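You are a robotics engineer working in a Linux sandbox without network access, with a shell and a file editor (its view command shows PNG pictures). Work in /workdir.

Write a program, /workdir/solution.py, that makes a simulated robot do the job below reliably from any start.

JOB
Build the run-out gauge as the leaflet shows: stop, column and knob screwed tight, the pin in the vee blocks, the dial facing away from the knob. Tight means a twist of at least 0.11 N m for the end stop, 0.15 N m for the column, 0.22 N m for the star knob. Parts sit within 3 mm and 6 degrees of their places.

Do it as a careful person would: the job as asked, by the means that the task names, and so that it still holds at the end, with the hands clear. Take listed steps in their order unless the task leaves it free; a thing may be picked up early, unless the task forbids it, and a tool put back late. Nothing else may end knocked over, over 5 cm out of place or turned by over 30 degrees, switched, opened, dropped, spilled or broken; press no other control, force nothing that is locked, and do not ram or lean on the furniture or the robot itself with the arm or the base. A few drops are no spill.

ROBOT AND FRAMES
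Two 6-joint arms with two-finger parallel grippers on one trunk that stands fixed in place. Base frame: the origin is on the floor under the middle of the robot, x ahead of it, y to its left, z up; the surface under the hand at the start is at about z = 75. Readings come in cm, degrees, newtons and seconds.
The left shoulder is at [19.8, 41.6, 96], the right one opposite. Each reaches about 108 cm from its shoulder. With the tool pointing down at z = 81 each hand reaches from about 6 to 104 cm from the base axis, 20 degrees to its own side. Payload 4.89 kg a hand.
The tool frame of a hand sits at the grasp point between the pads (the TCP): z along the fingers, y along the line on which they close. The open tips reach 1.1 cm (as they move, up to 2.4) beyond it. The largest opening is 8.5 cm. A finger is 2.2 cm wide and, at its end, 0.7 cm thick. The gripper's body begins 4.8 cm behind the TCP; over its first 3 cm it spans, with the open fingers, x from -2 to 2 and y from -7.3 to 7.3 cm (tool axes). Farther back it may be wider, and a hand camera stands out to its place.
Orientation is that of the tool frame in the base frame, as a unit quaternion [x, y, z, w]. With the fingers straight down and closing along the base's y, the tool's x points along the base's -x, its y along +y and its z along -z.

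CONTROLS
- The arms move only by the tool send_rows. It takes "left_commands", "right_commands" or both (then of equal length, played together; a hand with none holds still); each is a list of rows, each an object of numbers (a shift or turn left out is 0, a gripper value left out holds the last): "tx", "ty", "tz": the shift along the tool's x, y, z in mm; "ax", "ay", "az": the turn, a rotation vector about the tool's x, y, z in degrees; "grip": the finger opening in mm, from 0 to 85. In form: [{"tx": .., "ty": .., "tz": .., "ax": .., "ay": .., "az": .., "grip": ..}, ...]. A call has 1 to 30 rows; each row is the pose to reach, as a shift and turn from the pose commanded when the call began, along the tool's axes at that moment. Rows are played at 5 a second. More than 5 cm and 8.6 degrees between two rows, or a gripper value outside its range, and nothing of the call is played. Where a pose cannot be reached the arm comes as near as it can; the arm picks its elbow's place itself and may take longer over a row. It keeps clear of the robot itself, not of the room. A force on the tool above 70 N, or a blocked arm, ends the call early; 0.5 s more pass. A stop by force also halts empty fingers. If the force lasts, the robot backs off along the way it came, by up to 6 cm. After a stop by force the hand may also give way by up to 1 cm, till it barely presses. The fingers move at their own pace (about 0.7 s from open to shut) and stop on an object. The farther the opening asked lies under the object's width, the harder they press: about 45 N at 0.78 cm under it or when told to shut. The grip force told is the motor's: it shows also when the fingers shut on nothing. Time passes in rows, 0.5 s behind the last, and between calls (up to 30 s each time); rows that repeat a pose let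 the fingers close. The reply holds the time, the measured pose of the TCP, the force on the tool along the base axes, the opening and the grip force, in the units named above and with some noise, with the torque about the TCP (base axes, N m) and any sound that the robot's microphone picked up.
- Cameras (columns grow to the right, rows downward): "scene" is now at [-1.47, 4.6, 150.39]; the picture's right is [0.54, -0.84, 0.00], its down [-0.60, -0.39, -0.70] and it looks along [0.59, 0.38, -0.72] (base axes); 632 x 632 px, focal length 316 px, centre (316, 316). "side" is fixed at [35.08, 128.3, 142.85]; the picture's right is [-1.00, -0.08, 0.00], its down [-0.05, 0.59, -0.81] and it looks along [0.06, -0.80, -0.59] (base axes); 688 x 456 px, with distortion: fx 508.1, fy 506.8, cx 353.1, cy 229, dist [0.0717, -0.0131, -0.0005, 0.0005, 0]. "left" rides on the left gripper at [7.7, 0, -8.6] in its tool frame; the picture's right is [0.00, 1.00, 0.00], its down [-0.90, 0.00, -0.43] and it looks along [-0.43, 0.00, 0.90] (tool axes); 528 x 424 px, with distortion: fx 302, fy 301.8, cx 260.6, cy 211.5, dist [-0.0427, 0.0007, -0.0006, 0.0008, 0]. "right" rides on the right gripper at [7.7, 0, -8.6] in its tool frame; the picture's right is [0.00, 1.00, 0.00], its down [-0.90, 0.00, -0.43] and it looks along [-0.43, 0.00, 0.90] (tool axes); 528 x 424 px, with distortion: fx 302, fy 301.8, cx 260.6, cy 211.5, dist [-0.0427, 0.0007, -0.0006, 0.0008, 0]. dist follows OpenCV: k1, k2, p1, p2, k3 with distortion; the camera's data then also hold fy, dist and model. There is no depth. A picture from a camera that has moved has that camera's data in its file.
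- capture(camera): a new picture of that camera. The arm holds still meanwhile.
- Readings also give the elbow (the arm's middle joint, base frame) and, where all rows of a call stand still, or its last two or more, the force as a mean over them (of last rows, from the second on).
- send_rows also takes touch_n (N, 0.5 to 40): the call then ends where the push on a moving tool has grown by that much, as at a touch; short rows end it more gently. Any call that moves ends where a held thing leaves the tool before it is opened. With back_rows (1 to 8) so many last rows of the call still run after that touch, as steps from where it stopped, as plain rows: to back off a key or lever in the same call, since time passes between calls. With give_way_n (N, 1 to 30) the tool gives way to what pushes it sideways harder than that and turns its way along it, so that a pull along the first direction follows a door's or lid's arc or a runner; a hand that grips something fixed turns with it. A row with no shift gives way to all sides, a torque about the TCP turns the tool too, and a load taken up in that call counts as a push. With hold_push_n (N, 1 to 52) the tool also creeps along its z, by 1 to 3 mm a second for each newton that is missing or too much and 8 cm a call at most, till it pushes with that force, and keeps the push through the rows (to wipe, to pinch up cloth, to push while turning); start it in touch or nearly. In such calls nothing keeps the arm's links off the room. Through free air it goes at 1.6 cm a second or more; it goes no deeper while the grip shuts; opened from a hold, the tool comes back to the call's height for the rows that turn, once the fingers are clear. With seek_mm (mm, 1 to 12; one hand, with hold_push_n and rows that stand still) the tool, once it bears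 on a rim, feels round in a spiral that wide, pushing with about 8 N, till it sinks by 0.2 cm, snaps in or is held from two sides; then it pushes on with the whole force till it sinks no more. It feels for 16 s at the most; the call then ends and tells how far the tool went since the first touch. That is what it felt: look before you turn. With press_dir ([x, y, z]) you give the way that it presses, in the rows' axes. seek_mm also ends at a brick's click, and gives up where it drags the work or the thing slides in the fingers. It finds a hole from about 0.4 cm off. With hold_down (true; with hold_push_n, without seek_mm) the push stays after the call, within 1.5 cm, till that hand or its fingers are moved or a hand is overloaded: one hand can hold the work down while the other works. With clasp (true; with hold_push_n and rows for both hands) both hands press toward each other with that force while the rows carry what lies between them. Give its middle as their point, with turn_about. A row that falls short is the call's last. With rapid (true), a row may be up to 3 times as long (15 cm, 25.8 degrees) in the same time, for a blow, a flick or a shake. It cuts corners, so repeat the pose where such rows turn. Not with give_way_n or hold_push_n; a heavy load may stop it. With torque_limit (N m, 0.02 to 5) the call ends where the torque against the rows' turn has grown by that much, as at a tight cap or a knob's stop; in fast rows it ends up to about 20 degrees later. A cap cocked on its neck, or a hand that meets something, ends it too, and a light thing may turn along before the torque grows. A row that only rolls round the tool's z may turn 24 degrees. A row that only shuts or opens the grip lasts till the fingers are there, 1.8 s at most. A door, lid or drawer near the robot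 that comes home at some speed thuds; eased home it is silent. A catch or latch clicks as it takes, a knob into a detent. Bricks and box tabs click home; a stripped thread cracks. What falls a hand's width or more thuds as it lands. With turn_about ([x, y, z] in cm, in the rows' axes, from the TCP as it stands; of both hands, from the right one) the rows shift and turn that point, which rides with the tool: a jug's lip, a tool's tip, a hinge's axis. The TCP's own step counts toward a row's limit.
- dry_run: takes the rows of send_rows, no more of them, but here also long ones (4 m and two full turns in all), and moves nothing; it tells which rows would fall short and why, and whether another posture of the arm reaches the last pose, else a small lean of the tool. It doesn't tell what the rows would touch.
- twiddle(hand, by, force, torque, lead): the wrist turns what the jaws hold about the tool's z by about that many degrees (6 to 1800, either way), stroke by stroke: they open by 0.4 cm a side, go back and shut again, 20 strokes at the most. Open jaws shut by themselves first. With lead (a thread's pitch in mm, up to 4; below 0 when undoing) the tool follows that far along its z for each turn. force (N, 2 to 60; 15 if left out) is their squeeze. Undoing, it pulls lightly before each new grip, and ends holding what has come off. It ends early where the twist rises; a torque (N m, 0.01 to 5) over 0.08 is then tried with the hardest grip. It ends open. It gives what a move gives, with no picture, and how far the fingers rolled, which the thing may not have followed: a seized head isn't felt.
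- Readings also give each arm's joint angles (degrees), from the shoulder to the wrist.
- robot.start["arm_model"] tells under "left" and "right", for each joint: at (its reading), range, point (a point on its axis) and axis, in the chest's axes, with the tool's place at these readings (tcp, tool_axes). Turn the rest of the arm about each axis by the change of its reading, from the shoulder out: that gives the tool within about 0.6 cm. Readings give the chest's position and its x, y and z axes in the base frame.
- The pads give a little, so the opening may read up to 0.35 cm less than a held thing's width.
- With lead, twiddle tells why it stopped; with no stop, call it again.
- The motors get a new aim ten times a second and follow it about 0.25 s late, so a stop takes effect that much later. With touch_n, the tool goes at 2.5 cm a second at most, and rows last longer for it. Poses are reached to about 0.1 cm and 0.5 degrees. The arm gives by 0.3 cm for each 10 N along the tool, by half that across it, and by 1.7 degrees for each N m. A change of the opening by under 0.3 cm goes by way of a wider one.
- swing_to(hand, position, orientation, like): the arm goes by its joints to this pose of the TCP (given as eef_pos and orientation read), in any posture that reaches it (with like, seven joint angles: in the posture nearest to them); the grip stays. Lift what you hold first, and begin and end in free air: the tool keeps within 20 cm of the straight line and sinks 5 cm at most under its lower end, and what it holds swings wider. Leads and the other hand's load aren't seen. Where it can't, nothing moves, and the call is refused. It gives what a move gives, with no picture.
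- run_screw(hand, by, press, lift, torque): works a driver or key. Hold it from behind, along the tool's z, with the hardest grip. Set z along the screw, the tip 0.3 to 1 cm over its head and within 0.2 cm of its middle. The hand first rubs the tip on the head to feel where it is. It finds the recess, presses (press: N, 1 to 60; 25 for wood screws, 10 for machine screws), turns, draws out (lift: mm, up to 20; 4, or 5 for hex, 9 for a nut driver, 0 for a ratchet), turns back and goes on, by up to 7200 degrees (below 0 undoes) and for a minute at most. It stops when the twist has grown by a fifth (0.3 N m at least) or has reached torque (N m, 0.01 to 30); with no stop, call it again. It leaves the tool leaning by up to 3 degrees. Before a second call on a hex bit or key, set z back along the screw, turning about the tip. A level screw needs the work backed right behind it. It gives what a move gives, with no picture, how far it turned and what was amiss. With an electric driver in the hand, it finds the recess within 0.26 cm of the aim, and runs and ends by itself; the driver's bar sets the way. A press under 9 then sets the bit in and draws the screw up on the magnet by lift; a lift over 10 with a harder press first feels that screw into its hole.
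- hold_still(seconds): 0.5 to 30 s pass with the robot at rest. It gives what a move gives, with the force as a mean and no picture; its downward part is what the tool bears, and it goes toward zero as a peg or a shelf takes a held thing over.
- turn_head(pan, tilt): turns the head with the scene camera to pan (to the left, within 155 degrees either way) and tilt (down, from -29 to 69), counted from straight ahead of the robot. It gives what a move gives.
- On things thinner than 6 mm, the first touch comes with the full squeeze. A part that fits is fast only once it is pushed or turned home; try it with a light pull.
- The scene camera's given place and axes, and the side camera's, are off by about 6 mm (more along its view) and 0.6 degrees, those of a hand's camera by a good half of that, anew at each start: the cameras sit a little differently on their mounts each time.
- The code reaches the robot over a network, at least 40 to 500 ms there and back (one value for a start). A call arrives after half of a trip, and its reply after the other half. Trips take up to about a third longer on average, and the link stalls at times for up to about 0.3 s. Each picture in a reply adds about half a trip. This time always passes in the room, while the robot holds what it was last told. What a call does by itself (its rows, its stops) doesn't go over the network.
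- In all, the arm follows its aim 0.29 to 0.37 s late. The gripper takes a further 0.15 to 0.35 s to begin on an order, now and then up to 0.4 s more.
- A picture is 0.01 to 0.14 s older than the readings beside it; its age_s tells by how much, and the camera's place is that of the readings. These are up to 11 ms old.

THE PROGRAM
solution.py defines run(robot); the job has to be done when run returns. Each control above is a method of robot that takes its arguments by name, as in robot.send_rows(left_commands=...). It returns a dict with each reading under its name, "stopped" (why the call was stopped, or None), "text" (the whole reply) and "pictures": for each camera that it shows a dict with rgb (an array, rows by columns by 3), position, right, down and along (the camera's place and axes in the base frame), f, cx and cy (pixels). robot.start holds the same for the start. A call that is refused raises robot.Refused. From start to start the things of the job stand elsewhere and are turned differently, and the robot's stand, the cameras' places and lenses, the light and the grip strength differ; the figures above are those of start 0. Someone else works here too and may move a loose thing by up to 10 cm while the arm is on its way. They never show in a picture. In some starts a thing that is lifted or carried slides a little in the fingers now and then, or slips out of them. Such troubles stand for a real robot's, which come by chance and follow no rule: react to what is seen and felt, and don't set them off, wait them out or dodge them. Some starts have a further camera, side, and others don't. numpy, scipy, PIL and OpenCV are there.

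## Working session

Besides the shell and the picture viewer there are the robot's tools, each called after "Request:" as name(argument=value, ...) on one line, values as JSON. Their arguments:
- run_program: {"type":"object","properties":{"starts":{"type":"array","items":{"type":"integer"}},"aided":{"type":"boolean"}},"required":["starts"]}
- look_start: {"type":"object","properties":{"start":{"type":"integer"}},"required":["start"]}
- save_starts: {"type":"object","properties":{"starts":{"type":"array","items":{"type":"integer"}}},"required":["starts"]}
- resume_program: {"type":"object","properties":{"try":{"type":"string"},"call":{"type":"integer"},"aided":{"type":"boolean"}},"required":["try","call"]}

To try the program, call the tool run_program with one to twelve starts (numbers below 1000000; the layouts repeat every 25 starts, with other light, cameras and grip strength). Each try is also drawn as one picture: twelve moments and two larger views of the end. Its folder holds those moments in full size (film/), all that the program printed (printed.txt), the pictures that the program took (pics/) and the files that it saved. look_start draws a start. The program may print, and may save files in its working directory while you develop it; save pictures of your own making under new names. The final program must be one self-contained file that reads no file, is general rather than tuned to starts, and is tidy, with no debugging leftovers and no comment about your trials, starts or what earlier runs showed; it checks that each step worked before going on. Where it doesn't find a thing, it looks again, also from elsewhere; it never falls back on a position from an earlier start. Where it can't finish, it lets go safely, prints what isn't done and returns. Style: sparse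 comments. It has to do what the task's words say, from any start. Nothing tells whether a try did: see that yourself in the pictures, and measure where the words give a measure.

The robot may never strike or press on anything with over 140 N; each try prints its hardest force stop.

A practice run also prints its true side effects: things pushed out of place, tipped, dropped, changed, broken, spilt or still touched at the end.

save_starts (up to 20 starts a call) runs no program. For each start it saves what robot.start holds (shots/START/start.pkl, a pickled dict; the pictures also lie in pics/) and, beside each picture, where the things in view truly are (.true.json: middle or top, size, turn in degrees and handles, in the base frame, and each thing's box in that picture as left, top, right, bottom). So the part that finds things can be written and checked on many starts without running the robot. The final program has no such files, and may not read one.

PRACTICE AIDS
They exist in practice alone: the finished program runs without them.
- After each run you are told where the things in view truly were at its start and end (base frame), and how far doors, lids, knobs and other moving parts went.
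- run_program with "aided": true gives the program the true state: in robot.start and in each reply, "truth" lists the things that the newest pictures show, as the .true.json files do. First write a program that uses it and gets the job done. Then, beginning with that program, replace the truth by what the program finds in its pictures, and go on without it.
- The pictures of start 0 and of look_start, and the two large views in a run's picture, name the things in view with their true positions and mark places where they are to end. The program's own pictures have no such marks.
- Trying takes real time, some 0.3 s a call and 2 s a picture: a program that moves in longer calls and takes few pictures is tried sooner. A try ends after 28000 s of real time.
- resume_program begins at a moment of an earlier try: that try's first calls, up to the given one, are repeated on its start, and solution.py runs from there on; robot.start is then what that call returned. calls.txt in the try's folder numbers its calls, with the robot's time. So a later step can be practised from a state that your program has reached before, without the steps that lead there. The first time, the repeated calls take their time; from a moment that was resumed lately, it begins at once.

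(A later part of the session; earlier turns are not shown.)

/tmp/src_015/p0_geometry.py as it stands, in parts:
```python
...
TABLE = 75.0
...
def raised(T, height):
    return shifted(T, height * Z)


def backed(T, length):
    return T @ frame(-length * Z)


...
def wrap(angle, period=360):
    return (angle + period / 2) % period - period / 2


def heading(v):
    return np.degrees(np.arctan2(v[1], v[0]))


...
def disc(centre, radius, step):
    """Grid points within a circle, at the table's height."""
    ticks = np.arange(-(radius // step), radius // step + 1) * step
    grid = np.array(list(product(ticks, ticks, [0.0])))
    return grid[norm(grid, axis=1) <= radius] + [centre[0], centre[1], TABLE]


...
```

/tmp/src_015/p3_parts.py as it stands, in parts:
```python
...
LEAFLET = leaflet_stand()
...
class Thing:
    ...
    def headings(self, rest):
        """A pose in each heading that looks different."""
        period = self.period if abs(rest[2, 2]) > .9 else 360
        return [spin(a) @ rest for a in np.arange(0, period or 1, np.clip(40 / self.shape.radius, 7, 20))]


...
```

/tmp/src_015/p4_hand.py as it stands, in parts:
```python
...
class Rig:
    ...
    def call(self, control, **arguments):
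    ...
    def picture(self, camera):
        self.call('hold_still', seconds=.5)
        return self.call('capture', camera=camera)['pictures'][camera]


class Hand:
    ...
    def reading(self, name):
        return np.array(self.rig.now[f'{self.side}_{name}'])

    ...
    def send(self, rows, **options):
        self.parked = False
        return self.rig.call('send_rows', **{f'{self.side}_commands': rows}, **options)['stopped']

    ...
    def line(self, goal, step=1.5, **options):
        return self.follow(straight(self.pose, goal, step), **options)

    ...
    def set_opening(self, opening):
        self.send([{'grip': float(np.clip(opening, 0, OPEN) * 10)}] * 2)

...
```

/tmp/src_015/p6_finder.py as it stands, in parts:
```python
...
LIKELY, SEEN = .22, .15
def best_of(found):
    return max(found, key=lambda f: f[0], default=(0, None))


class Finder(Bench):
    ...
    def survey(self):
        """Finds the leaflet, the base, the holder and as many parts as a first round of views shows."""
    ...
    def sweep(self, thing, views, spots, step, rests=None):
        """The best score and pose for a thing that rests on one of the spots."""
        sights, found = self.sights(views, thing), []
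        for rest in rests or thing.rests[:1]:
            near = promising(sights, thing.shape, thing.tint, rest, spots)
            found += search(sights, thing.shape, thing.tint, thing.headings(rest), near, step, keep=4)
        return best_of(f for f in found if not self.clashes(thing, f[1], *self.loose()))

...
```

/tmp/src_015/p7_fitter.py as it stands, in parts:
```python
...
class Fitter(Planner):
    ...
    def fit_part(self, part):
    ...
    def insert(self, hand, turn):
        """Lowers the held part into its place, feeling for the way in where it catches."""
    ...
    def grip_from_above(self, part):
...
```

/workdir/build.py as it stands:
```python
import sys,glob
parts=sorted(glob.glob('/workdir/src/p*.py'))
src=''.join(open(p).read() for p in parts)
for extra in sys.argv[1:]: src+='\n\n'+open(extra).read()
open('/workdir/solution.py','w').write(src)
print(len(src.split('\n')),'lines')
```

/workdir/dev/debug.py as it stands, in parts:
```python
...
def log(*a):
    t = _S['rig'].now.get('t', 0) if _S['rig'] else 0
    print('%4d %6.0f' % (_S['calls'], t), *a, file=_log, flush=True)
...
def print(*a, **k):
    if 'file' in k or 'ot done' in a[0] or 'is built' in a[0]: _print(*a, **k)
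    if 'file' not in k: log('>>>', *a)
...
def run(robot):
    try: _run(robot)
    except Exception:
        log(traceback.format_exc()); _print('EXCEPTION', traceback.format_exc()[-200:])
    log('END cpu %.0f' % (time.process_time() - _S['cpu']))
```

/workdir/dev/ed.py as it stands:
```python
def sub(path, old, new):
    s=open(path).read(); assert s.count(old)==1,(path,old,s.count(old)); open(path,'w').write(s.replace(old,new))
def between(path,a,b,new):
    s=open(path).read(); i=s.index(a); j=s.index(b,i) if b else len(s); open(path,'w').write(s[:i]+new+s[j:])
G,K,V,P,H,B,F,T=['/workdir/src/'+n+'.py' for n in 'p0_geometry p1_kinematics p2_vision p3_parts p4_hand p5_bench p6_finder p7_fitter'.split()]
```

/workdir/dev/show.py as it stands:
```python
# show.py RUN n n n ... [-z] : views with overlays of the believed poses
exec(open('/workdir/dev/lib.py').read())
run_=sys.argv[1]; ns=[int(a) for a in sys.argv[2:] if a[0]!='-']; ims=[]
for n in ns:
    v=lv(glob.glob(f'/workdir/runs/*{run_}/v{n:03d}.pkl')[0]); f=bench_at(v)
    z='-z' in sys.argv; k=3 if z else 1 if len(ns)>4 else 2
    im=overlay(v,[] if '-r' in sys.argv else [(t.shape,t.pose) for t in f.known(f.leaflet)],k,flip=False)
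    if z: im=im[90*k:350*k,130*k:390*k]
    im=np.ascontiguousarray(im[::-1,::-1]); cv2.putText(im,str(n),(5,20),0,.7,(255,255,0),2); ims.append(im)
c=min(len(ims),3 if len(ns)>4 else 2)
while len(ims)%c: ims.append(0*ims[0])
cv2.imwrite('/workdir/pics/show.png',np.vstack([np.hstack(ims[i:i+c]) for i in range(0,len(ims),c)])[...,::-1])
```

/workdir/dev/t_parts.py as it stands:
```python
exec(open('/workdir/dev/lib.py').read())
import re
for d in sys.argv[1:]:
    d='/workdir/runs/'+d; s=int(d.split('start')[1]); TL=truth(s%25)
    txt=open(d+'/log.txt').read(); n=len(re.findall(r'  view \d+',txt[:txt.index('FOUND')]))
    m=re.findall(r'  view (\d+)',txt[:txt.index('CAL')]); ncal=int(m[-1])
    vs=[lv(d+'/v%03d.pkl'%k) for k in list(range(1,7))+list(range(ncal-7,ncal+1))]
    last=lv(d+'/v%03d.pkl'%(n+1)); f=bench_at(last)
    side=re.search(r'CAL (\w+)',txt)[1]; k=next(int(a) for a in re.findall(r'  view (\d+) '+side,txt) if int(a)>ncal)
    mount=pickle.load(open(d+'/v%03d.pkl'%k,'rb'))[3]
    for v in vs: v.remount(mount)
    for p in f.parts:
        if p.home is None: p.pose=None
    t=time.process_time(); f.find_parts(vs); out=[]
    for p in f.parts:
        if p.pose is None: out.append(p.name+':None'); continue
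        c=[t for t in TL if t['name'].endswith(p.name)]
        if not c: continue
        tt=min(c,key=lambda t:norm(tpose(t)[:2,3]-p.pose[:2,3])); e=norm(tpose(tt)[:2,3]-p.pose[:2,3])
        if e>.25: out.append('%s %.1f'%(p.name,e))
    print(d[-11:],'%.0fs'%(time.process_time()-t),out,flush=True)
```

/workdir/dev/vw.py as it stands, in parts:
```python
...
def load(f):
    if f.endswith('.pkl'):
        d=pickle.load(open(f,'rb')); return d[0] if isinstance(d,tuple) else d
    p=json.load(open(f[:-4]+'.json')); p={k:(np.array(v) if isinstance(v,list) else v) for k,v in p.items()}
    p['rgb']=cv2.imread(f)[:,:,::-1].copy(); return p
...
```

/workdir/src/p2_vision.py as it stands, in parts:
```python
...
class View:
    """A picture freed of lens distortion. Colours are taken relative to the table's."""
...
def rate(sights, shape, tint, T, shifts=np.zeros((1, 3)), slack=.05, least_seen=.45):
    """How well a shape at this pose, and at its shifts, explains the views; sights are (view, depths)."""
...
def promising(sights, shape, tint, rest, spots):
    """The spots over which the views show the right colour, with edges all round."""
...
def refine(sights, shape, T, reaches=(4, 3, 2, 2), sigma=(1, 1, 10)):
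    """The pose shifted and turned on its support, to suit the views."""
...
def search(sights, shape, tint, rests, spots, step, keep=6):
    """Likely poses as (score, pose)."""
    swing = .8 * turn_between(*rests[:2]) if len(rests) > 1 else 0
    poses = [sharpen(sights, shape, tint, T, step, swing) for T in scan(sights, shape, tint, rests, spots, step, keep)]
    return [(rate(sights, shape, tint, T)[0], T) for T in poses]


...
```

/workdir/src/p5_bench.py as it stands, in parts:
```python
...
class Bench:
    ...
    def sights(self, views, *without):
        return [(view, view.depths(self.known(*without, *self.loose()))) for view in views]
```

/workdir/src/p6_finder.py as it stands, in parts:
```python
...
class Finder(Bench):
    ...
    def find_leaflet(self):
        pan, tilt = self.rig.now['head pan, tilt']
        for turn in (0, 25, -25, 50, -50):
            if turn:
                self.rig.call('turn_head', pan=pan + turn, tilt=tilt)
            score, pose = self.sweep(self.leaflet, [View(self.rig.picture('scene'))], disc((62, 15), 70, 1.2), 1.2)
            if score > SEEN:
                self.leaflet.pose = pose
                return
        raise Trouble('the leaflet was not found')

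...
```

```bash
cd /workdir && cat > dev/series.py <<'E'
import pickle,glob,sys,numpy as np
d=glob.glob(f'/workdir/runs/*{sys.argv[1]}')[0]; last=None
names=['gauge base','end stop','column','thick spacer','thin spacer','gauge arm','washer','star knob','stem bush','dial indicator']
print('view',*['%7s'%n.split()[-1][:6] for n in names])
for f in sorted(glob.glob(d+'/v*.pkl')):
    n=int(f[-7:-4])
    if n<int(sys.argv[2]): continue
    T={t['name']:t for t in pickle.load(open(f,'rb'))[5] or []}
    row=['%7s'%('%.0f'%T[k]['yaw'] if k in T else '') for k in names]
    if row!=last: print('%4d'%n,*row)
    last=row
E
python3 dev/series.py 015_start17 55 | head -32; sed -n '/PART dial/,$p' runs/015_start17/log.txt | grep "send_rows\|TEXT" | head -9 | cut -c1-250; cat runs/015_start17/printed.txt | tail
```

```text
view    base    stop  column  spacer  spacer     arm  washer    knob    bush  indica
  55    -147     -50     -56      37     -33      82    -125    -124     -39     138
  60    -147     -50     -56      37     -33    -147    -125    -124     -39     138
  61    -147     -50     -56      37     -33    -148    -125    -124     -39     138
  64    -147     -50     -56      37     -33    -148    -103    -124     -39     138
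  67    -147     -50     -56      37     -33    -148    -103    -118     -39     138
  68    -147     -50     -57      36     -34    -149    -104    -166     -39     138
  70    -147     -50     -57      36     -34    -149    -104    -166     -26     138
  73    -147     -50     -57      36     -34    -149    -104    -166     -26    -147
  74    -147     -50     -51      42     -28    -143     -99    -160     -18    -147
  77    -147     -50     -51      42     -28    -143     -99    -160     -22    -148
  80    -147     -50     -51      42     -28    -143     -99    -161     -26    -147
  82    -147     -50     -51      42     -28    -143     -99    -161     -25    -148
  83    -147     -50     -51      42     -28    -143     -99    -161     -24    -147
  85    -147     -50     -51      42     -28    -143     -99    -161     -23    -147
  86    -147     -50     -51      42     -28    -143     -99    -161     -23    -148
  89    -147     -50     -51      42     -28    -143     -99    -161     -23     -85
  90    -147     -50     -51      42     -28    -143     -99    -161     -23    -155
  91    -147     -50     -51      42     -28    -143     -99    -161     -23    -148
  92    -147     -50     -51      42     -28    -143     -99    -160     -23    -147
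  94    -147     -50     -51      42     -28    -143     -99    -160     -22    -147
  95    -147     -50     -51      42     -28    -143     -99    -161     -23    -148
 100    -147     -50     -51      42     -28    -143     -99    -161     -23    -149
 101    -147     -50     -51      42     -28    -143     -99    -160     -24    -149
 103    -147     -50     -51      42     -28    -143     -99    -160     -24    -148
 104    -147     -50     -51      42     -28    -143     -99    -160     -23    -148
 393   1441     send_rows {'touch_n': 8} |  | pos [53.56, -6.01, 77.79] F [0.1, -0.8, -0.1] M [-0.04, 0.0, 0.01] gap 5.84
 405   1472     send_rows {'touch_n': 3.5} | row 18 (left): TOUCH | pos [72.15, 6.69, 90.5] F [-0.3, 0.9, -0.4] M [0.02, 0.06, 0.03] gap 4.36
 406   1492     send_rows {'hold_push_n': 8, 'seek_mm': 4, 'press_dir': [0.7, 0.0, 0.71]} |  | pos [71.41, 6.35, 88.15] F [1.2, 2.4, 7.6] M [-0.02, -0.09, 0.0] gap 4.36
 406   1492       TEXT the left tool went since the first touch: [-0.74, -0.34, -0.12]
 415   1516     send_rows {'touch_n': 8} |  | pos [72.61, 4.79, 89.47] F [0.5, -0.4, -0.1] M [-0.02, 0.05, 0.04] gap 5.85
 425   1540     send_rows {'touch_n': 3.5} | row 7 (left): TOUCH | pos [73.02, 5.2, 92.76] F [-0.4, -0.5, 0.3] M [-0.03, 0.02, 0.01] gap 4.42
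 426   1550     send_rows {'hold_push_n': 8, 'seek_mm': 4, 'press_dir': [0.0, -0.0, 1.0]} | row 3 (left): it sank and bears again, or is held from two sides | pos [72.63, 4.93, 88.96] F [0.3, -0.7, 1.0] M [0.01, 0.02, -0.02] gap 4.35
 426   1550       TEXT the left tool went since the first touch: [-0.41, -0.28, -3.79]
 435   1573     send_rows {'touch_n': 8} |  | pos [72.58, 4.94, 89.44] F [0.1, -0.5, 0.2] M [0.04, 0.0, 0.02] gap 5.83
Not done: dial indicator
```

```bash
cd /workdir && for s in 0 1 3 6; do echo start $s; n=$(sed -n '/PART washer/,$p' runs/014_start$s/log.txt | grep -m1 -o "view [0-9]*" | cut -d' ' -f2); python3 dev/series.py 014_start$s $n | head -22; done
```

```text
start 0
view    base    stop  column  spacer  spacer     arm  washer    knob    bush  indica
  61      65      49      52      15     -26      65     -79    -166      22     -77
  62      65      49      52      15     -26      65     -36    -166      22     -77
  63      65      49      52      14     -26      64     -36    -166      22     -77
  65      65      49      52      14     -26      64     -36    -145      22     -77
  66      65      49      52      14     -26      64     -36     170      22     -77
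  68      65      49      52      14     -26      64     -36     170      60     -77
  69      65      49      52      14     -26      64     -36     170      63     -77
  72      65      49      52      14     -26      64     -36     170      63     -10
  73      65      49      52      14     -26      64     -36     170      61      -9
  75      65      49      52      14     -26      64     -36     170      61     -10
  78      65      49      51      13     -27      63     -37     169      58    -115
start 1
view    base    stop  column  spacer  spacer     arm  washer    knob    bush  indica
  48    -115     102     -25     -17      41    -114     -93    -134      36      81
  49    -115     102     -25     -17      41    -114     -68    -134      36      81
  50    -115     102     -25     -17      41    -115     -69    -134      36      81
  52    -115     102     -25     -17      41    -115     -69    -100      36      81
  53    -115     102     -24     -16      41    -114     -68    -148      36      81
  55    -115     102     -24     -16      41    -114     -68    -148      56      81
  56    -115     102     -23     -16      42    -114     -68    -148      56      81
  58    -115     102     -23     -16      42    -114     -68    -148      56     170
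  59    -115     102     -21     -14      44    -112     -65    -146      56     170
  62    -115     102     -21     -14      44    -112     -65    -146      54      65
start 3
view    base    stop  column  spacer  spacer     arm  washer    knob    bush  indica
  59     127    -141     127     148     -21     127    -126     110      99      74
  60     127    -141     127     148     -21     127    -100     110      99      74
  63     127    -141     127     148     -21     127    -100     112      99      74
  64     127    -141     128     148     -20     128    -100      66      99      74
  66     127    -141     128     148     -20     128    -100      66     102      74
  69     127    -141     128     148     -20     128    -100      66     102    -143
  72     127    -141     129     149     -19     128     -99      66     104     -53
start 6
view    base    stop  column  spacer  spacer     arm  washer    knob    bush  indica
  58    -141    -176    -125     -93      90    -140    -125      24      18     -49
  59    -141    -176    -125     -93      90    -140    -110      24      18     -49
  60    -141    -176    -125     -93      90    -140    -109      24      18     -49
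  62    -141    -176    -125     -93      90    -140    -109       9      18     -49
  63    -141    -176    -124     -91      91    -139    -109     -36      18     -49
  65    -141    -176    -124     -91      91    -139    -109     -36      30     -49
  66    -141    -176    -124     -92      90    -140    -109     -37      28     -49
  68    -141    -176    -124     -92      90    -140    -109     -37      28    -141
  69    -141    -176    -122     -90      93    -138    -107     -35      32    -145
  71    -141    -176    -122     -90      93    -138    -107     -35      32    -143
  72    -141    -176    -122     -90      93    -138    -107     -35      30    -142
```

```bash
cd /workdir && python3 - <<'E'
import sys; sys.path.insert(0,'dev')
from ed import *
sub(F,"""            score, pose = self.sweep(self.leaflet, [View(self.rig.picture('scene'))], disc((62, 15), 70, 1.2), 1.2)
            if score > SEEN:
                self.leaflet.pose = pose
                return
""","""            sights, rest = self.sights([View(self.rig.picture('scene'))]), self.leaflet.rests[0]
            spots = promising(sights, LEAFLET, 'print', rest, disc((62, 15), 70, 1.2))
            poses = [T for _, T in search(sights, LEAFLET, 'print', self.leaflet.headings(rest), spots, 1.2)]
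            poses += [refine(sights, LEAFLET, T, (6, 4, 3, 2), (3, 3, 10, 1.5)) for T in poses]
            score, pose = best_of((rate(sights, LEAFLET, 'print', T)[0], T) for T in poses)
            if score > LIKELY:
                self.leaflet.pose = raised(pose, TABLE - pose[2, 3])
                return
""")
E
cat > dev/exp_thread.py <<'E'
def _exp(robot):
    f = Fitter(robot)
    f.find_parts_all = f.find_parts
    side = robot.start['left_eef_pos'][0]
    name = 'column'
    if os.getcwd().endswith(('4', '7')): name = 'end stop'
    f.parts = [p for p in f.parts if p.name == name or p.home is not None]
    f.survey()
    part = f.part(name); f.fit_part(part)
    hand = f.grip_from_above(part)
    T0 = hand.pose
    def step(a, tag):
        hand.send([{'az': a}] * 3)
        M = [hand.reading('moment')[2]]
        r = f.rig.call('hold_still', seconds=.6); M.append(hand.reading('moment')[2])
        r = f.rig.call('hold_still', seconds=.6); M.append(hand.reading('moment')[2])
        tr = [t for t in r.get('truth', []) if t['name'] == name]
        log('EXP', tag, 'tool %.1f' % -wrap(heading(hand.pose[:3, 0]) - heading(T0[:3, 0])), 'Mz %.3f' % np.mean(M), 'gap %.2f' % hand.gap, 'true', tr and tr[0]['yaw'], [l for l in r['text'].split('\n') if 'ound' in l or 'crack' in l])
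        return np.mean(M)
    step(0, 'rest')
    for k in range(14): step(-1.5, 'undo')
    f.rig.picture(hand.side)
    for k in range(40):
        m = step(1.5, 'tighten')
        if k % 5 == 4: f.rig.picture(hand.side)
        if abs(m) > 1.2: break
    for k in range(8): step(-1.5, 'undo')
    hand.set_opening(5); hand.line(backed(hand.pose, 7)); f.rig.picture(hand.side)
import os
_run = _exp
E
python3 build.py dev/debug.py dev/exp_thread.py && python3 -c "import solution"; python3 - <<'E'
import resource,subprocess
subprocess.run(['python3','/workdir/dev/t_parts.py','014_start1']); print(resource.getrusage(resource.RUSAGE_CHILDREN).ru_maxrss/1024,'MB')
E
```

```text
1943 lines
/014_start1 53s []
289.79296875 MB
```

Request:
run_program(starts=[1,0,7], aided=true)

```text
start 1: the program ran to its end; ended at 597 s after 319 calls; force stops 0; side effects: none; picture: runs/016_start1/film.png
truly, at the start (base frame, cm): gauge base middle [39.7, 34.5, 76.8], turned -115.0 degrees; vee block middle [48.6, 68.1, 77.1], turned 31.0 degrees; vee block middle [36.8, 66.7, 77.1], turned 24.0 degrees; setting pin middle [43.6, 71.6, 75.6], turned -34.0 degrees; guide rod middle [54.6, 15.3, 79.6], turned -93.0 degrees; thick spacer middle [31.9, 18.6, 75.7], turned -5.0 degrees; thin spacer middle [61.1, -0.2, 75.5], turned 11.0 degrees; gauge arm middle [62.9, 55.8, 75.6], turned 56.0 degrees; washer middle [54.4, 10.5, 80.4], turned -93.0 degrees; stem bush middle [57.4, 22.2, 76.0], turned 36.0 degrees; dial indicator middle [42.2, 9.7, 75.8], turned 81.0 degrees; end stop middle [33.6, 51.3, 77.1], turned 111.0 degrees; column middle [55.4, 34.0, 79.1], turned -35.0 degrees; star knob middle [30.3, 12.9, 76.3], turned -134.0 degrees; parts holder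 middle [54.4, 9.8, 77.6], turned -93.0 degrees; leaflet middle [72.1, 27.7, 88.3], turned -91.0 degrees
truly, at the end (base frame, cm): gauge base middle [39.7, 34.5, 76.8], turned -115.0 degrees; vee block middle [48.6, 68.1, 77.1], turned 31.0 degrees; vee block middle [36.8, 66.7, 77.1], turned 24.0 degrees; setting pin middle [43.6, 71.6, 75.6], turned -34.0 degrees; guide rod middle [54.6, 15.3, 79.6], turned -93.0 degrees; thick spacer middle [31.9, 18.6, 75.7], turned -5.0 degrees; thin spacer middle [61.1, -0.2, 75.5], turned 11.0 degrees; gauge arm middle [62.9, 55.8, 75.6], turned 56.0 degrees; washer middle [54.4, 10.5, 80.4], turned -93.0 degrees; stem bush middle [57.4, 22.2, 76.0], turned 36.0 degrees; dial indicator middle [42.2, 9.7, 75.8], turned 81.0 degrees; end stop middle [33.6, 51.3, 77.1], turned 111.0 degrees; column middle [41.3, 33.8, 81.7], turned -13.0 degrees; star knob middle [30.3, 12.9, 76.3], turned -134.0 degrees; parts holder middle [54.4, 9.8, 77.6], turned -93.0 degrees; leaflet middle [72.1, 27.7, 88.3], turned -91.0 degrees

start 0: the program ran to its end; ended at 352 s after 196 calls; force stops 0; side effects: none; picture: runs/016_start0/film.png
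truly, at the start (base frame, cm): gauge base middle [46.0, 48.6, 76.8], turned 65.0 degrees; vee block middle [35.5, 67.7, 77.1], turned 8.0 degrees; vee block middle [25.9, 65.8, 77.1], turned 16.0 degrees; setting pin middle [40.2, 76.3, 75.6], turned 8.0 degrees; guide rod middle [51.8, 28.9, 79.6], turned -79.0 degrees; thick spacer middle [29.5, 52.4, 75.7], turned 40.0 degrees; thin spacer middle [61.1, 11.8, 75.5], turned -73.0 degrees; gauge arm middle [53.5, 76.4, 75.6], turned 150.0 degrees; washer middle [52.7, 24.2, 80.4], turned -79.0 degrees; stem bush middle [68.5, 9.0, 76.0], turned 22.0 degrees; dial indicator middle [47.9, 8.0, 75.8], turned -77.0 degrees; end stop middle [31.0, 68.9, 77.1], turned 72.0 degrees; column middle [30.8, 31.6, 79.1], turned 16.0 degrees; star knob middle [42.8, 30.2, 76.3], turned -166.0 degrees; parts holder middle [52.8, 23.5, 77.6], turned -79.0 degrees
truly, at the end (base frame, cm): gauge base middle [46.0, 48.6, 76.8], turned 65.0 degrees; vee block middle [35.5, 67.7, 77.1], turned 8.0 degrees; vee block middle [25.9, 65.8, 77.1], turned 16.0 degrees; setting pin middle [40.2, 76.3, 75.6], turned 8.0 degrees; guide rod middle [51.8, 28.9, 79.6], turned -79.0 degrees; thick spacer middle [29.5, 52.4, 75.7], turned 40.0 degrees; thin spacer middle [61.1, 11.8, 75.5], turned -73.0 degrees; gauge arm middle [53.5, 76.4, 75.6], turned 150.0 degrees; washer middle [52.7, 24.2, 80.4], turned -79.0 degrees; stem bush middle [68.5, 9.0, 76.0], turned 22.0 degrees; dial indicator middle [47.9, 8.0, 75.8], turned -77.0 degrees; end stop middle [31.0, 68.9, 77.1], turned 72.0 degrees; column middle [39.8, 45.9, 78.7], turned -75.0 degrees; star knob middle [42.8, 30.2, 76.3], turned -166.0 degrees; leaflet middle [70.6, 42.2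, 88.3], turned -92.0 degrees; parts holder middle [52.8, 23.5, 77.6], turned -79.0 degrees
EXCEPTION  1529, in fit_part
    raise Trouble(f'the {part.name} could not be ' + ('fitted' if part.pose is not None and part.last_seen is None else 'found'))
<run_path>.Trouble: the column could not be fitted

start 7: the program ran to its end; ended at 658 s after 314 calls; force stops 0; side effects: none; picture: runs/016_start7/film.png
truly, at the start (base frame, cm): gauge base middle [42.8, 44.7, 76.8], turned -155.0 degrees; vee block middle [29.8, 66.9, 77.1], turned -4.0 degrees; vee block middle [35.1, 79.2, 77.1], turned -25.0 degrees; setting pin middle [37.9, 70.8, 75.6], turned 21.0 degrees; guide rod middle [47.8, 27.5, 79.6], turned -84.0 degrees; thick spacer middle [33.7, 27.3, 75.7], turned -63.0 degrees; thin spacer middle [23.3, 15.4, 75.5], turned -92.0 degrees; gauge arm middle [53.4, 66.7, 75.6], turned 145.0 degrees; washer middle [48.3, 22.7, 80.4], turned -84.0 degrees; stem bush middle [69.1, 30.5, 76.0], turned 100.0 degrees; dial indicator middle [37.0, 16.5, 75.8], turned 42.0 degrees; end stop middle [43.3, 63.3, 77.1], turned -11.0 degrees; column middle [49.8, 79.5, 79.1], turned 119.0 degrees; star knob middle [25.7, 59.6, 76.3], turned 30.0 degrees; parts holder middle [48.4, 22.0, 77.6], turned -84.0 degrees; leaflet middle [73.0, 55.3, 88.3], turned -86.0 degrees
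truly, at the end (base frame, cm): gauge base middle [42.8, 44.7, 76.8], turned -155.0 degrees; vee block middle [29.8, 66.9, 77.1], turned -4.0 degrees; vee block middle [35.1, 79.2, 77.1], turned -25.0 degrees; setting pin middle [37.9, 70.8, 75.6], turned 21.0 degrees; guide rod middle [47.8, 27.5, 79.6], turned -84.0 degrees; thick spacer middle [33.7, 27.3, 75.7], turned -63.0 degrees; thin spacer middle [23.3, 15.4, 75.5], turned -92.0 degrees; gauge arm middle [53.4, 66.7, 75.6], turned 145.0 degrees; washer middle [48.3, 22.7, 80.4], turned -84.0 degrees; stem bush middle [69.1, 30.5, 76.0], turned 100.0 degrees; dial indicator middle [37.0, 16.5, 75.8], turned 42.0 degrees; end stop middle [43.9, 50.6, 79.6], turned -11.0 degrees; column middle [49.8, 79.5, 79.1], turned 119.0 degrees; star knob middle [25.7, 59.6, 76.3], turned 30.0 degrees; leaflet middle [73.0, 55.3, 88.3], turned -86.0 degrees; parts holder middle [48.4, 22.0, 77.6], turned -84.0 degrees
```

```bash
cd /workdir; paste <(grep EXP runs/016_start1/log.txt | cut -c17-75 | sed 's/gap [0-9.]* //') <(grep EXP runs/016_start7/log.txt | cut -c17-75| sed 's/gap [0-9.]* //') | column -t -s$'\t'; grep "twiddle\|TEXT" runs/016_start1/log.txt | cut -c1-220;  sed -n '/PART column/,$p' runs/016_start0/log.txt | cut -c1-220 | head -60
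```

```text
  88    181       TEXT the left tool went since the first touch: [-0.02, 0.01, 0.0]
  89    248     twiddle {'hand': 'left', 'by': 1800, 'lead': 1.25, 'torque': 0.24} |  | pos [41.26, 33.82, 81.75] F [0.3, -0.1, 0.2] M [-0.01, 0.0, 0.03] gap 3.69
  89    248       TEXT fingers rolled: 1050.0 strokes: 7
  90    294     twiddle {'hand': 'left', 'by': 1800, 'lead': 1.25, 'torque': 0.24} | the twist at the wrist rose to the torque asked for | pos [41.25, 33.81, 81.66] F [-0.7, -0.4, 0.6] M [0.01, 0.02, -0.04] gap 3.69
  90    294       TEXT fingers rolled: 381.0 strokes: 5
  79    155 ==== PART column (30.80 31.60 75.00 y17.2 t0.0) seat (44.45 49.28 77.58 y64.8 t0.0) cpu 47
  79    155   plan left grip 0 tilt 15 (30.88 31.59 79.19 y167.2 t165.0) seat (44.45 49.28 77.58 y49.8 t0.0)
  82    167   view 25 left (32.80 31.18 87.83 y166.8 t165.2)
  82    167   nearby column r 1.2 score 0.34 0.34 (30.80 31.60 75.00 y17.2 t0.0) -> (31.15 31.46 75.00 y67.5 t0.0) TRUE c[30.8, 31.6, 79.1] z[75.0, 83.3] y16 t0 d[ 0.35 -0.14  0.05]
  82    167   plan left grip 0 tilt 15 (31.22 31.43 79.19 y157.5 t165.0) seat (44.45 49.28 77.58 y109.8 t0.0)
  84    173     send_rows {'touch_n': 8} |  | pos [31.27, 31.35, 79.74] F [-0.5, 0.1, 0.0] M [-0.02, -0.01, 0.01] gap 3.77
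  86    176   took column gap 2.38 F [ 0.   0.3 -0.2] grip 44.9
  90    182   view 26 left (44.44 49.35 85.19 y-160.2 t165.3)
  90    182   load [-0.22  0.    1.08] turn 1.5 gap 2.38 score 0.28 TRUE c[44.0, 49.2, 85.2] z[81.0, 89.3] y50 t0 d[ 0.35  0.11 -1.12]
  90    182   base score 0.52 exposure 0.48 True
  96    192     send_rows {'touch_n': 3.5} |  | pos [44.52, 49.24, 83.0] F [-0.5, -0.2, -1.4] M [0.01, -0.02, 0.0] gap 2.38
  96    192   lowered (44.47 49.21 77.73 y109.7 t0.2) over goal 0.00
  96    192   inserted (44.47 49.21 77.73 y109.7 t0.2) seat (44.45 49.28 77.58 y64.8 t0.0)
 100    197   view 27 left (46.08 49.76 90.85 y-160.1 t166.6)
 100    197   confirm column [27] score 0.03 (44.47 49.21 78.08 y109.8 t0.0) -> None TRUE c[39.8, 45.9, 78.7] z[76.9, 80.5] y-75 t90 d[4.67 3.31 3.53]
 100    197 >>> With the column: it did not stay where it was put.
 103    201   view 28 left (43.60 48.26 91.83 y-129.3 t177.5)
 106    206   view 29 left (43.41 49.79 91.83 y150.5 t177.9)
 106    206   sweep column [28, 29] 0.26 (40.81 46.12 78.70 y-164.6 t90.0)
 106    206   over_seat column 0.02 (44.31 49.22 78.78 y-71.3 t0.0)
 106    206   inspect column [44.47 49.21 78.08] True (40.81 46.12 78.70 y-164.6 t90.0)
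 106    206   plan left grip 1 tilt 30 (46.23 47.61 80.75 y-164.6 t150.0) seat (44.45 49.28 77.58 y-85.2 t0.0)
 109    212   view 30 left (49.60 48.56 86.74 y-164.7 t150.2)
 109    212   nearby column r 1.2 score 0.35 0.35 (40.81 46.12 78.70 y-164.6 t90.0) -> (40.76 46.12 78.70 y-164.8 t90.0) TRUE c[39.8, 45.9, 78.7] z[76.9, 80.5] y-75 t90 d[4.96 1.31 0.  ]
 109    212   plan left grip 1 tilt 30 (46.18 47.60 80.75 y-164.8 t150.0) seat (44.45 49.28 77.58 y-85.2 t0.0)
 111    217     send_rows {'touch_n': 8} |  | pos [46.34, 47.61, 81.19] F [-0.1, 0.2, -0.8] M [0.0, 0.03, 0.02] gap 2.55
 118    227 >>> With the column: the grasp failed.
 118    227   plan left grip 1 tilt 30 (46.18 47.60 80.75 y-164.8 t150.0) seat (44.45 49.28 77.58 y-85.2 t0.0)
 121    230   view 31 left (49.51 48.51 86.82 y-165.1 t150.0)
 121    230   nearby column r 1.2 score 0.35 0.35 (40.76 46.12 78.70 y-164.8 t90.0) -> (40.78 46.11 78.70 y-164.6 t90.0) TRUE c[39.8, 45.9, 78.7] z[76.9, 80.5] y-75 t90 d[4.98 1.31 0.  ]
 121    230   plan left grip 1 tilt 30 (46.19 47.60 80.75 y-164.6 t150.0) seat (44.45 49.28 77.58 y-85.2 t0.0)
 123    236     send_rows {'touch_n': 8} |  | pos [46.45, 47.66, 81.12] F [-0.2, -0.4, -0.9] M [-0.03, -0.03, 0.0] gap 2.61
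 128    243 >>> With the column: the grasp failed.
 128    243   plan left grip 1 tilt 30 (46.19 47.60 80.75 y-164.6 t150.0) seat (44.45 49.28 77.58 y-85.2 t0.0)
 131    246   view 32 left (49.59 48.50 86.79 y-164.6 t149.9)
 131    246   nearby column r 1.2 score 0.36 0.36 (40.78 46.11 78.70 y-164.6 t90.0) -> (40.76 46.10 78.70 y-164.6 t90.0) TRUE c[39.8, 45.9, 78.7] z[76.9, 80.5] y-75 t90 d[4.96 1.3  0.  ]
 131    246   plan left grip 1 tilt 30 (46.18 47.59 80.75 y-164.6 t150.0) seat (44.45 49.28 77.58 y-85.2 t0.0)
 133    252     send_rows {'touch_n': 8} |  | pos [46.4, 47.67, 81.21] F [-0.5, 0.1, 0.6] M [0.01, -0.01, 0.01] gap 2.65
 138    259 >>> With the column: the grasp failed.
 138    259   plan left grip 1 tilt 30 (46.18 47.59 80.75 y-164.6 t150.0) seat (44.45 49.28 77.58 y-85.2 t0.0)
 141    262   view 33 left (49.60 48.44 86.77 y-164.4 t150.1)
 141    262   nearby column r 1.2 score 0.37 0.37 (40.76 46.10 78.70 y-164.6 t90.0) -> (40.76 46.12 78.70 y-164.6 t90.0) TRUE c[39.8, 45.9, 78.7] z[76.9, 80.5] y-75 t90 d[4.96 1.32 0.  ]
 141    262   plan left grip 1 tilt 30 (46.17 47.61 80.75 y-164.6 t150.0) seat (44.45 49.28 77.58 y-85.2 t0.0)
 143    267     send_rows {'touch_n': 8} |  | pos [46.41, 47.6, 81.19] F [-0.8, 0.2, 0.6] M [0.02, 0.03, -0.02] gap 2.6
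 147    274 >>> With the column: the grasp failed.
 147    274   plan left grip 1 tilt 30 (46.17 47.61 80.75 y-164.6 t150.0) seat (44.45 49.28 77.58 y-85.2 t0.0)
 150    276   view 34 left (49.49 48.48 86.77 y-164.1 t150.0)
 150    276   nearby column r 1.2 score 0.35 0.35 (40.76 46.12 78.70 y-164.6 t90.0) -> (40.77 46.13 78.70 y-164.7 t90.0) TRUE c[39.8, 45.9, 78.7] z[76.9, 80.5] y-75 t90 d[4.97 1.32 0.  ]
 150    276   plan left grip 1 tilt 30 (46.19 47.61 80.75 y-164.7 t150.0) seat (44.45 49.28 77.58 y-85.2 t0.0)
 152    282     send_rows {'touch_n': 8} |  | pos [46.44, 47.67, 81.26] F [-0.6, 0.3, 0.1] M [-0.03, -0.01, -0.03] gap 2.61
 157    289 >>> With the column: the grasp failed.
 157    289   plan left grip 1 tilt 30 (46.19 47.61 80.75 y-164.7 t150.0) seat (44.45 49.28 77.58 y-85.2 t0.0)
 160    292   view 35 left (49.58 48.54 86.85 y-164.6 t150.0)
 160    292   nearby column r 1.2 score 0.37 0.37 (40.77 46.13 78.70 y-164.7 t90.0) -> (40.75 46.12 78.70 y-164.5 t90.0) TRUE c[39.8, 45.9, 78.7] z[76.9, 80.5] y-75 t90 d[4.95 1.33 0.  ]
 160    292   plan left grip 1 tilt 30 (46.16 47.62 80.75 y-164.5 t150.0) seat (44.45 49.28 77.58 y-85.2 t0.0)
 162    298     send_rows {'touch_n': 8} |  | pos [46.35, 47.66, 81.23] F [-0.1, -0.5, 0.1] M [-0.01, 0.01, 0.0] gap 2.62
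 167    305 >>> With the column: the grasp failed.
 167    305   plan left grip 1 tilt 30 (46.16 47.62 80.75 y-164.5 t150.0) seat (44.45 49.28 77.58 y-85.2 t0.0)
 170    308   view 36 left (49.55 48.56 86.86 y-164.2 t149.6)
 170    308   nearby column r 1.2 score 0.37 0.37 (40.75 46.12 78.70 y-164.5 t90.0) -> (40.79 46.10 78.70 y-164.7 t90.0) TRUE c[39.8, 45.9, 78.7] z[76.9, 80.5] y-75 t90 d[4.99 1.29 0.  ]bash: column: command not found
```

```bash
cd /workdir && paste <(grep EXP runs/016_start1/log.txt | cut -c17-75 | sed 's/gap [0-9.]* //') <(grep EXP runs/016_start7/log.txt | cut -c17-75| sed 's/gap [0-9.]* //'); grep -h "took" runs/016_start[17]/log.txt; python3 dev/show.py 016_start0 25 26 27 30 -z
```

```text
rest tool -0.0 Mz -0.017 true -22.0 []	rest tool -0.0 Mz 0.010 true -15.0 []
undo tool -1.0 Mz -0.287 true -21.0 []	undo tool -1.3 Mz -0.150 true -13.0 []
undo tool -2.8 Mz -0.263 true -19.0 []	undo tool -2.8 Mz -0.177 true -12.0 []
undo tool -4.1 Mz -0.253 true -18.0 []	undo tool -4.1 Mz -0.157 true -11.0 []
undo tool -5.9 Mz -0.203 true -16.0 []	undo tool -5.9 Mz -0.143 true -9.0 []
undo tool -6.9 Mz -0.237 true -15.0 []	undo tool -7.1 Mz -0.120 true -8.0 []
undo tool -8.8 Mz -0.220 true -13.0 []	undo tool -8.8 Mz -0.157 true -6.0 []
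undo tool -10.2 Mz -0.173 true -12.0 []	undo tool -10.3 Mz -0.113 true -5.0 []
undo tool -12.0 Mz -0.193 true -10.0 []	undo tool -12.0 Mz -0.083 true -3.0 []
undo tool -13.2 Mz -0.160 true -9.0 []	undo tool -13.4 Mz -0.090 true -2.0 []
undo tool -14.9 Mz -0.133 true -7.0 []	undo tool -14.7 Mz -0.083 true 0.0 []
undo tool -16.2 Mz -0.127 true -6.0 []	undo tool -16.4 Mz -0.053 true 1.0 []
undo tool -17.5 Mz -0.110 true -4.0 []	undo tool -17.7 Mz -0.047 true 3.0 []
undo tool -19.3 Mz -0.093 true -3.0 []	undo tool -19.3 Mz -0.027 true 4.0 []
undo tool -20.7 Mz -0.073 true -1.0 []	undo tool -20.8 Mz -0.020 true 6.0 []
tighten tool -19.9 Mz 0.070 true -2.0 []	tighten tool -19.8 Mz 0.030 true 5.0 []
tighten tool -18.2 Mz 0.087 true -4.0 []	tighten tool -18.1 Mz 0.003 true 3.0 []
tighten tool -16.8 Mz 0.077 true -5.0 []	tighten tool -16.7 Mz 0.027 true 2.0 []
tighten tool -15.4 Mz 0.110 true -7.0 []	tighten tool -15.3 Mz 0.070 true 1.0 []
tighten tool -14.0 Mz 0.053 true -8.0 []	tighten tool -14.0 Mz 0.083 true -1.0 []
tighten tool -12.3 Mz 0.147 true -10.0 []	tighten tool -12.3 Mz 0.067 true -2.0 []
tighten tool -11.0 Mz 0.150 true -11.0 []	tighten tool -10.7 Mz 0.100 true -4.0 []
tighten tool -9.2 Mz 0.217 true -13.0 []	tighten tool -9.5 Mz 0.097 true -5.0 []
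tighten tool -8.2 Mz 0.213 true -14.0 []	tighten tool -7.9 Mz 0.113 true -6.0 []
tighten tool -6.6 Mz 0.220 true -15.0 []	tighten tool -6.4 Mz 0.133 true -8.0 []
tighten tool -4.8 Mz 0.193 true -17.0 []	tighten tool -4.9 Mz 0.117 true -9.0 []
tighten tool -3.5 Mz 0.270 true -18.0 []	tighten tool -3.2 Mz 0.120 true -11.0 []
tighten tool -2.2 Mz 0.240 true -19.0 []	tighten tool -1.9 Mz 0.133 true -12.0 []
tighten tool -0.6 Mz 0.257 true -21.0 []	tighten tool -0.6 Mz 0.150 true -13.0 []
tighten tool 1.0 Mz 0.227 true -23.0 []	tighten tool 1.2 Mz 0.160 true -14.0 []
tighten tool 2.6 Mz 0.257 true -24.0 []	tighten tool 2.6 Mz 0.133 true -14.0 []
tighten tool 3.3 Mz 0.527 true -25.0 []	tighten tool 3.9 Mz 0.180 true -14.0 []
tighten tool 4.5 Mz 0.860 true -25.0 []	tighten tool 5.6 Mz 0.143 true -15.0 []
tighten tool 6.1 Mz 0.877 true -25.0 []	tighten tool 6.9 Mz 0.177 true -16.0 []
tighten tool 7.8 Mz 0.833 true -25.0 []	tighten tool 8.8 Mz 0.153 true -18.0 []
tighten tool 9.1 Mz 0.717 true -25.0 []	tighten tool 10.0 Mz 0.160 true -19.0 []
tighten tool 11.0 Mz 0.673 true -25.0 []	tighten tool 11.9 Mz 0.160 true -21.0 []
tighten tool 12.4 Mz 0.710 true -25.0 []	tighten tool 13.2 Mz 0.163 true -21.0 []
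tighten tool 14.0 Mz 0.620 true -25.0 []	tighten tool 14.6 Mz 0.240 true -21.0 []
tighten tool 15.4 Mz 0.673 true -25.0 []	tighten tool 15.8 Mz 0.290 true -21.0 []
tighten tool 16.9 Mz 0.637 true -25.0 []	tighten tool 17.5 Mz 0.280 true -21.0 []
tighten tool 18.5 Mz 0.573 true -25.0 []	tighten tool 19.1 Mz 0.320 true -21.0 []
tighten tool 20.1 Mz 0.547 true -25.0 []	tighten tool 20.3 Mz 0.310 true -21.0 []
tighten tool 21.7 Mz 0.540 true -25.0 []	tighten tool 21.9 Mz 0.290 true -21.0 []
tighten tool 23.0 Mz 0.550 true -25.0 []	tighten tool 23.5 Mz 0.280 true -21.0 []
tighten tool 24.7 Mz 0.537 true -25.0 []	tighten tool 25.0 Mz 0.260 true -21.0 []
tighten tool 26.0 Mz 0.450 true -25.0 []	tighten tool 26.6 Mz 0.240 true -21.0 []
tighten tool 27.9 Mz 0.470 true -25.0 []	tighten tool 28.2 Mz 0.217 true -21.0 []
tighten tool 29.3 Mz 0.440 true -25.0 []	tighten tool 29.5 Mz 0.167 true -21.0 []
tighten tool 30.6 Mz 0.383 true -25.0 []	tighten tool 31.3 Mz 0.160 true -21.0 []
tighten tool 32.2 Mz 0.343 true -25.0 []	tighten tool 32.8 Mz 0.100 true -21.0 []
tighten tool 33.8 Mz 0.323 true -25.0 []	tighten tool 34.3 Mz 0.160 true -21.0 []
tighten tool 35.4 Mz 0.277 true -25.0 []	tighten tool 35.4 Mz 0.203 true -21.0 []
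tighten tool 37.1 Mz 0.273 true -25.0 []	tighten tool 37.1 Mz 0.240 true -21.0 []
tighten tool 38.7 Mz 0.243 true -25.0 []	tighten tool 38.4 Mz 0.277 true -21.0 []
undo tool 38.3 Mz -0.283 true -24.0 []	undo tool 37.7 Mz -0.163 true -21.0 []
undo tool 36.6 Mz -0.237 true -23.0 []	undo tool 36.2 Mz -0.193 true -20.0 []
undo tool 35.1 Mz -0.273 true -21.0 []	undo tool 34.6 Mz -0.157 true -18.0 []
undo tool 33.3 Mz -0.260 true -19.0 []	undo tool 33.4 Mz -0.173 true -17.0 []
undo tool 31.7 Mz -0.230 true -18.0 []	undo tool 32.0 Mz -0.137 true -16.0 []
undo tool 30.6 Mz -0.257 true -17.0 []	undo tool 30.3 Mz -0.183 true -14.0 []
undo tool 28.9 Mz -0.210 true -15.0 []	undo tool 28.8 Mz -0.120 true -13.0 []
undo tool 27.1 Mz -0.200 true -13.0 []	undo tool 26.9 Mz -0.120 true -11.0 []
  80    164   took column gap 2.42 F [1.  0.2 0.8] grip 38.9
 108    321   took column gap 2.39 F [-0.5  2.7 -0.1] grip 38.8
  79    183   took end stop gap 2.02 F [0.2 0.4 0.3] grip 41.0
 103    341   took end stop gap 1.98 F [-0.4  0.  -0.1] grip 40.7
```

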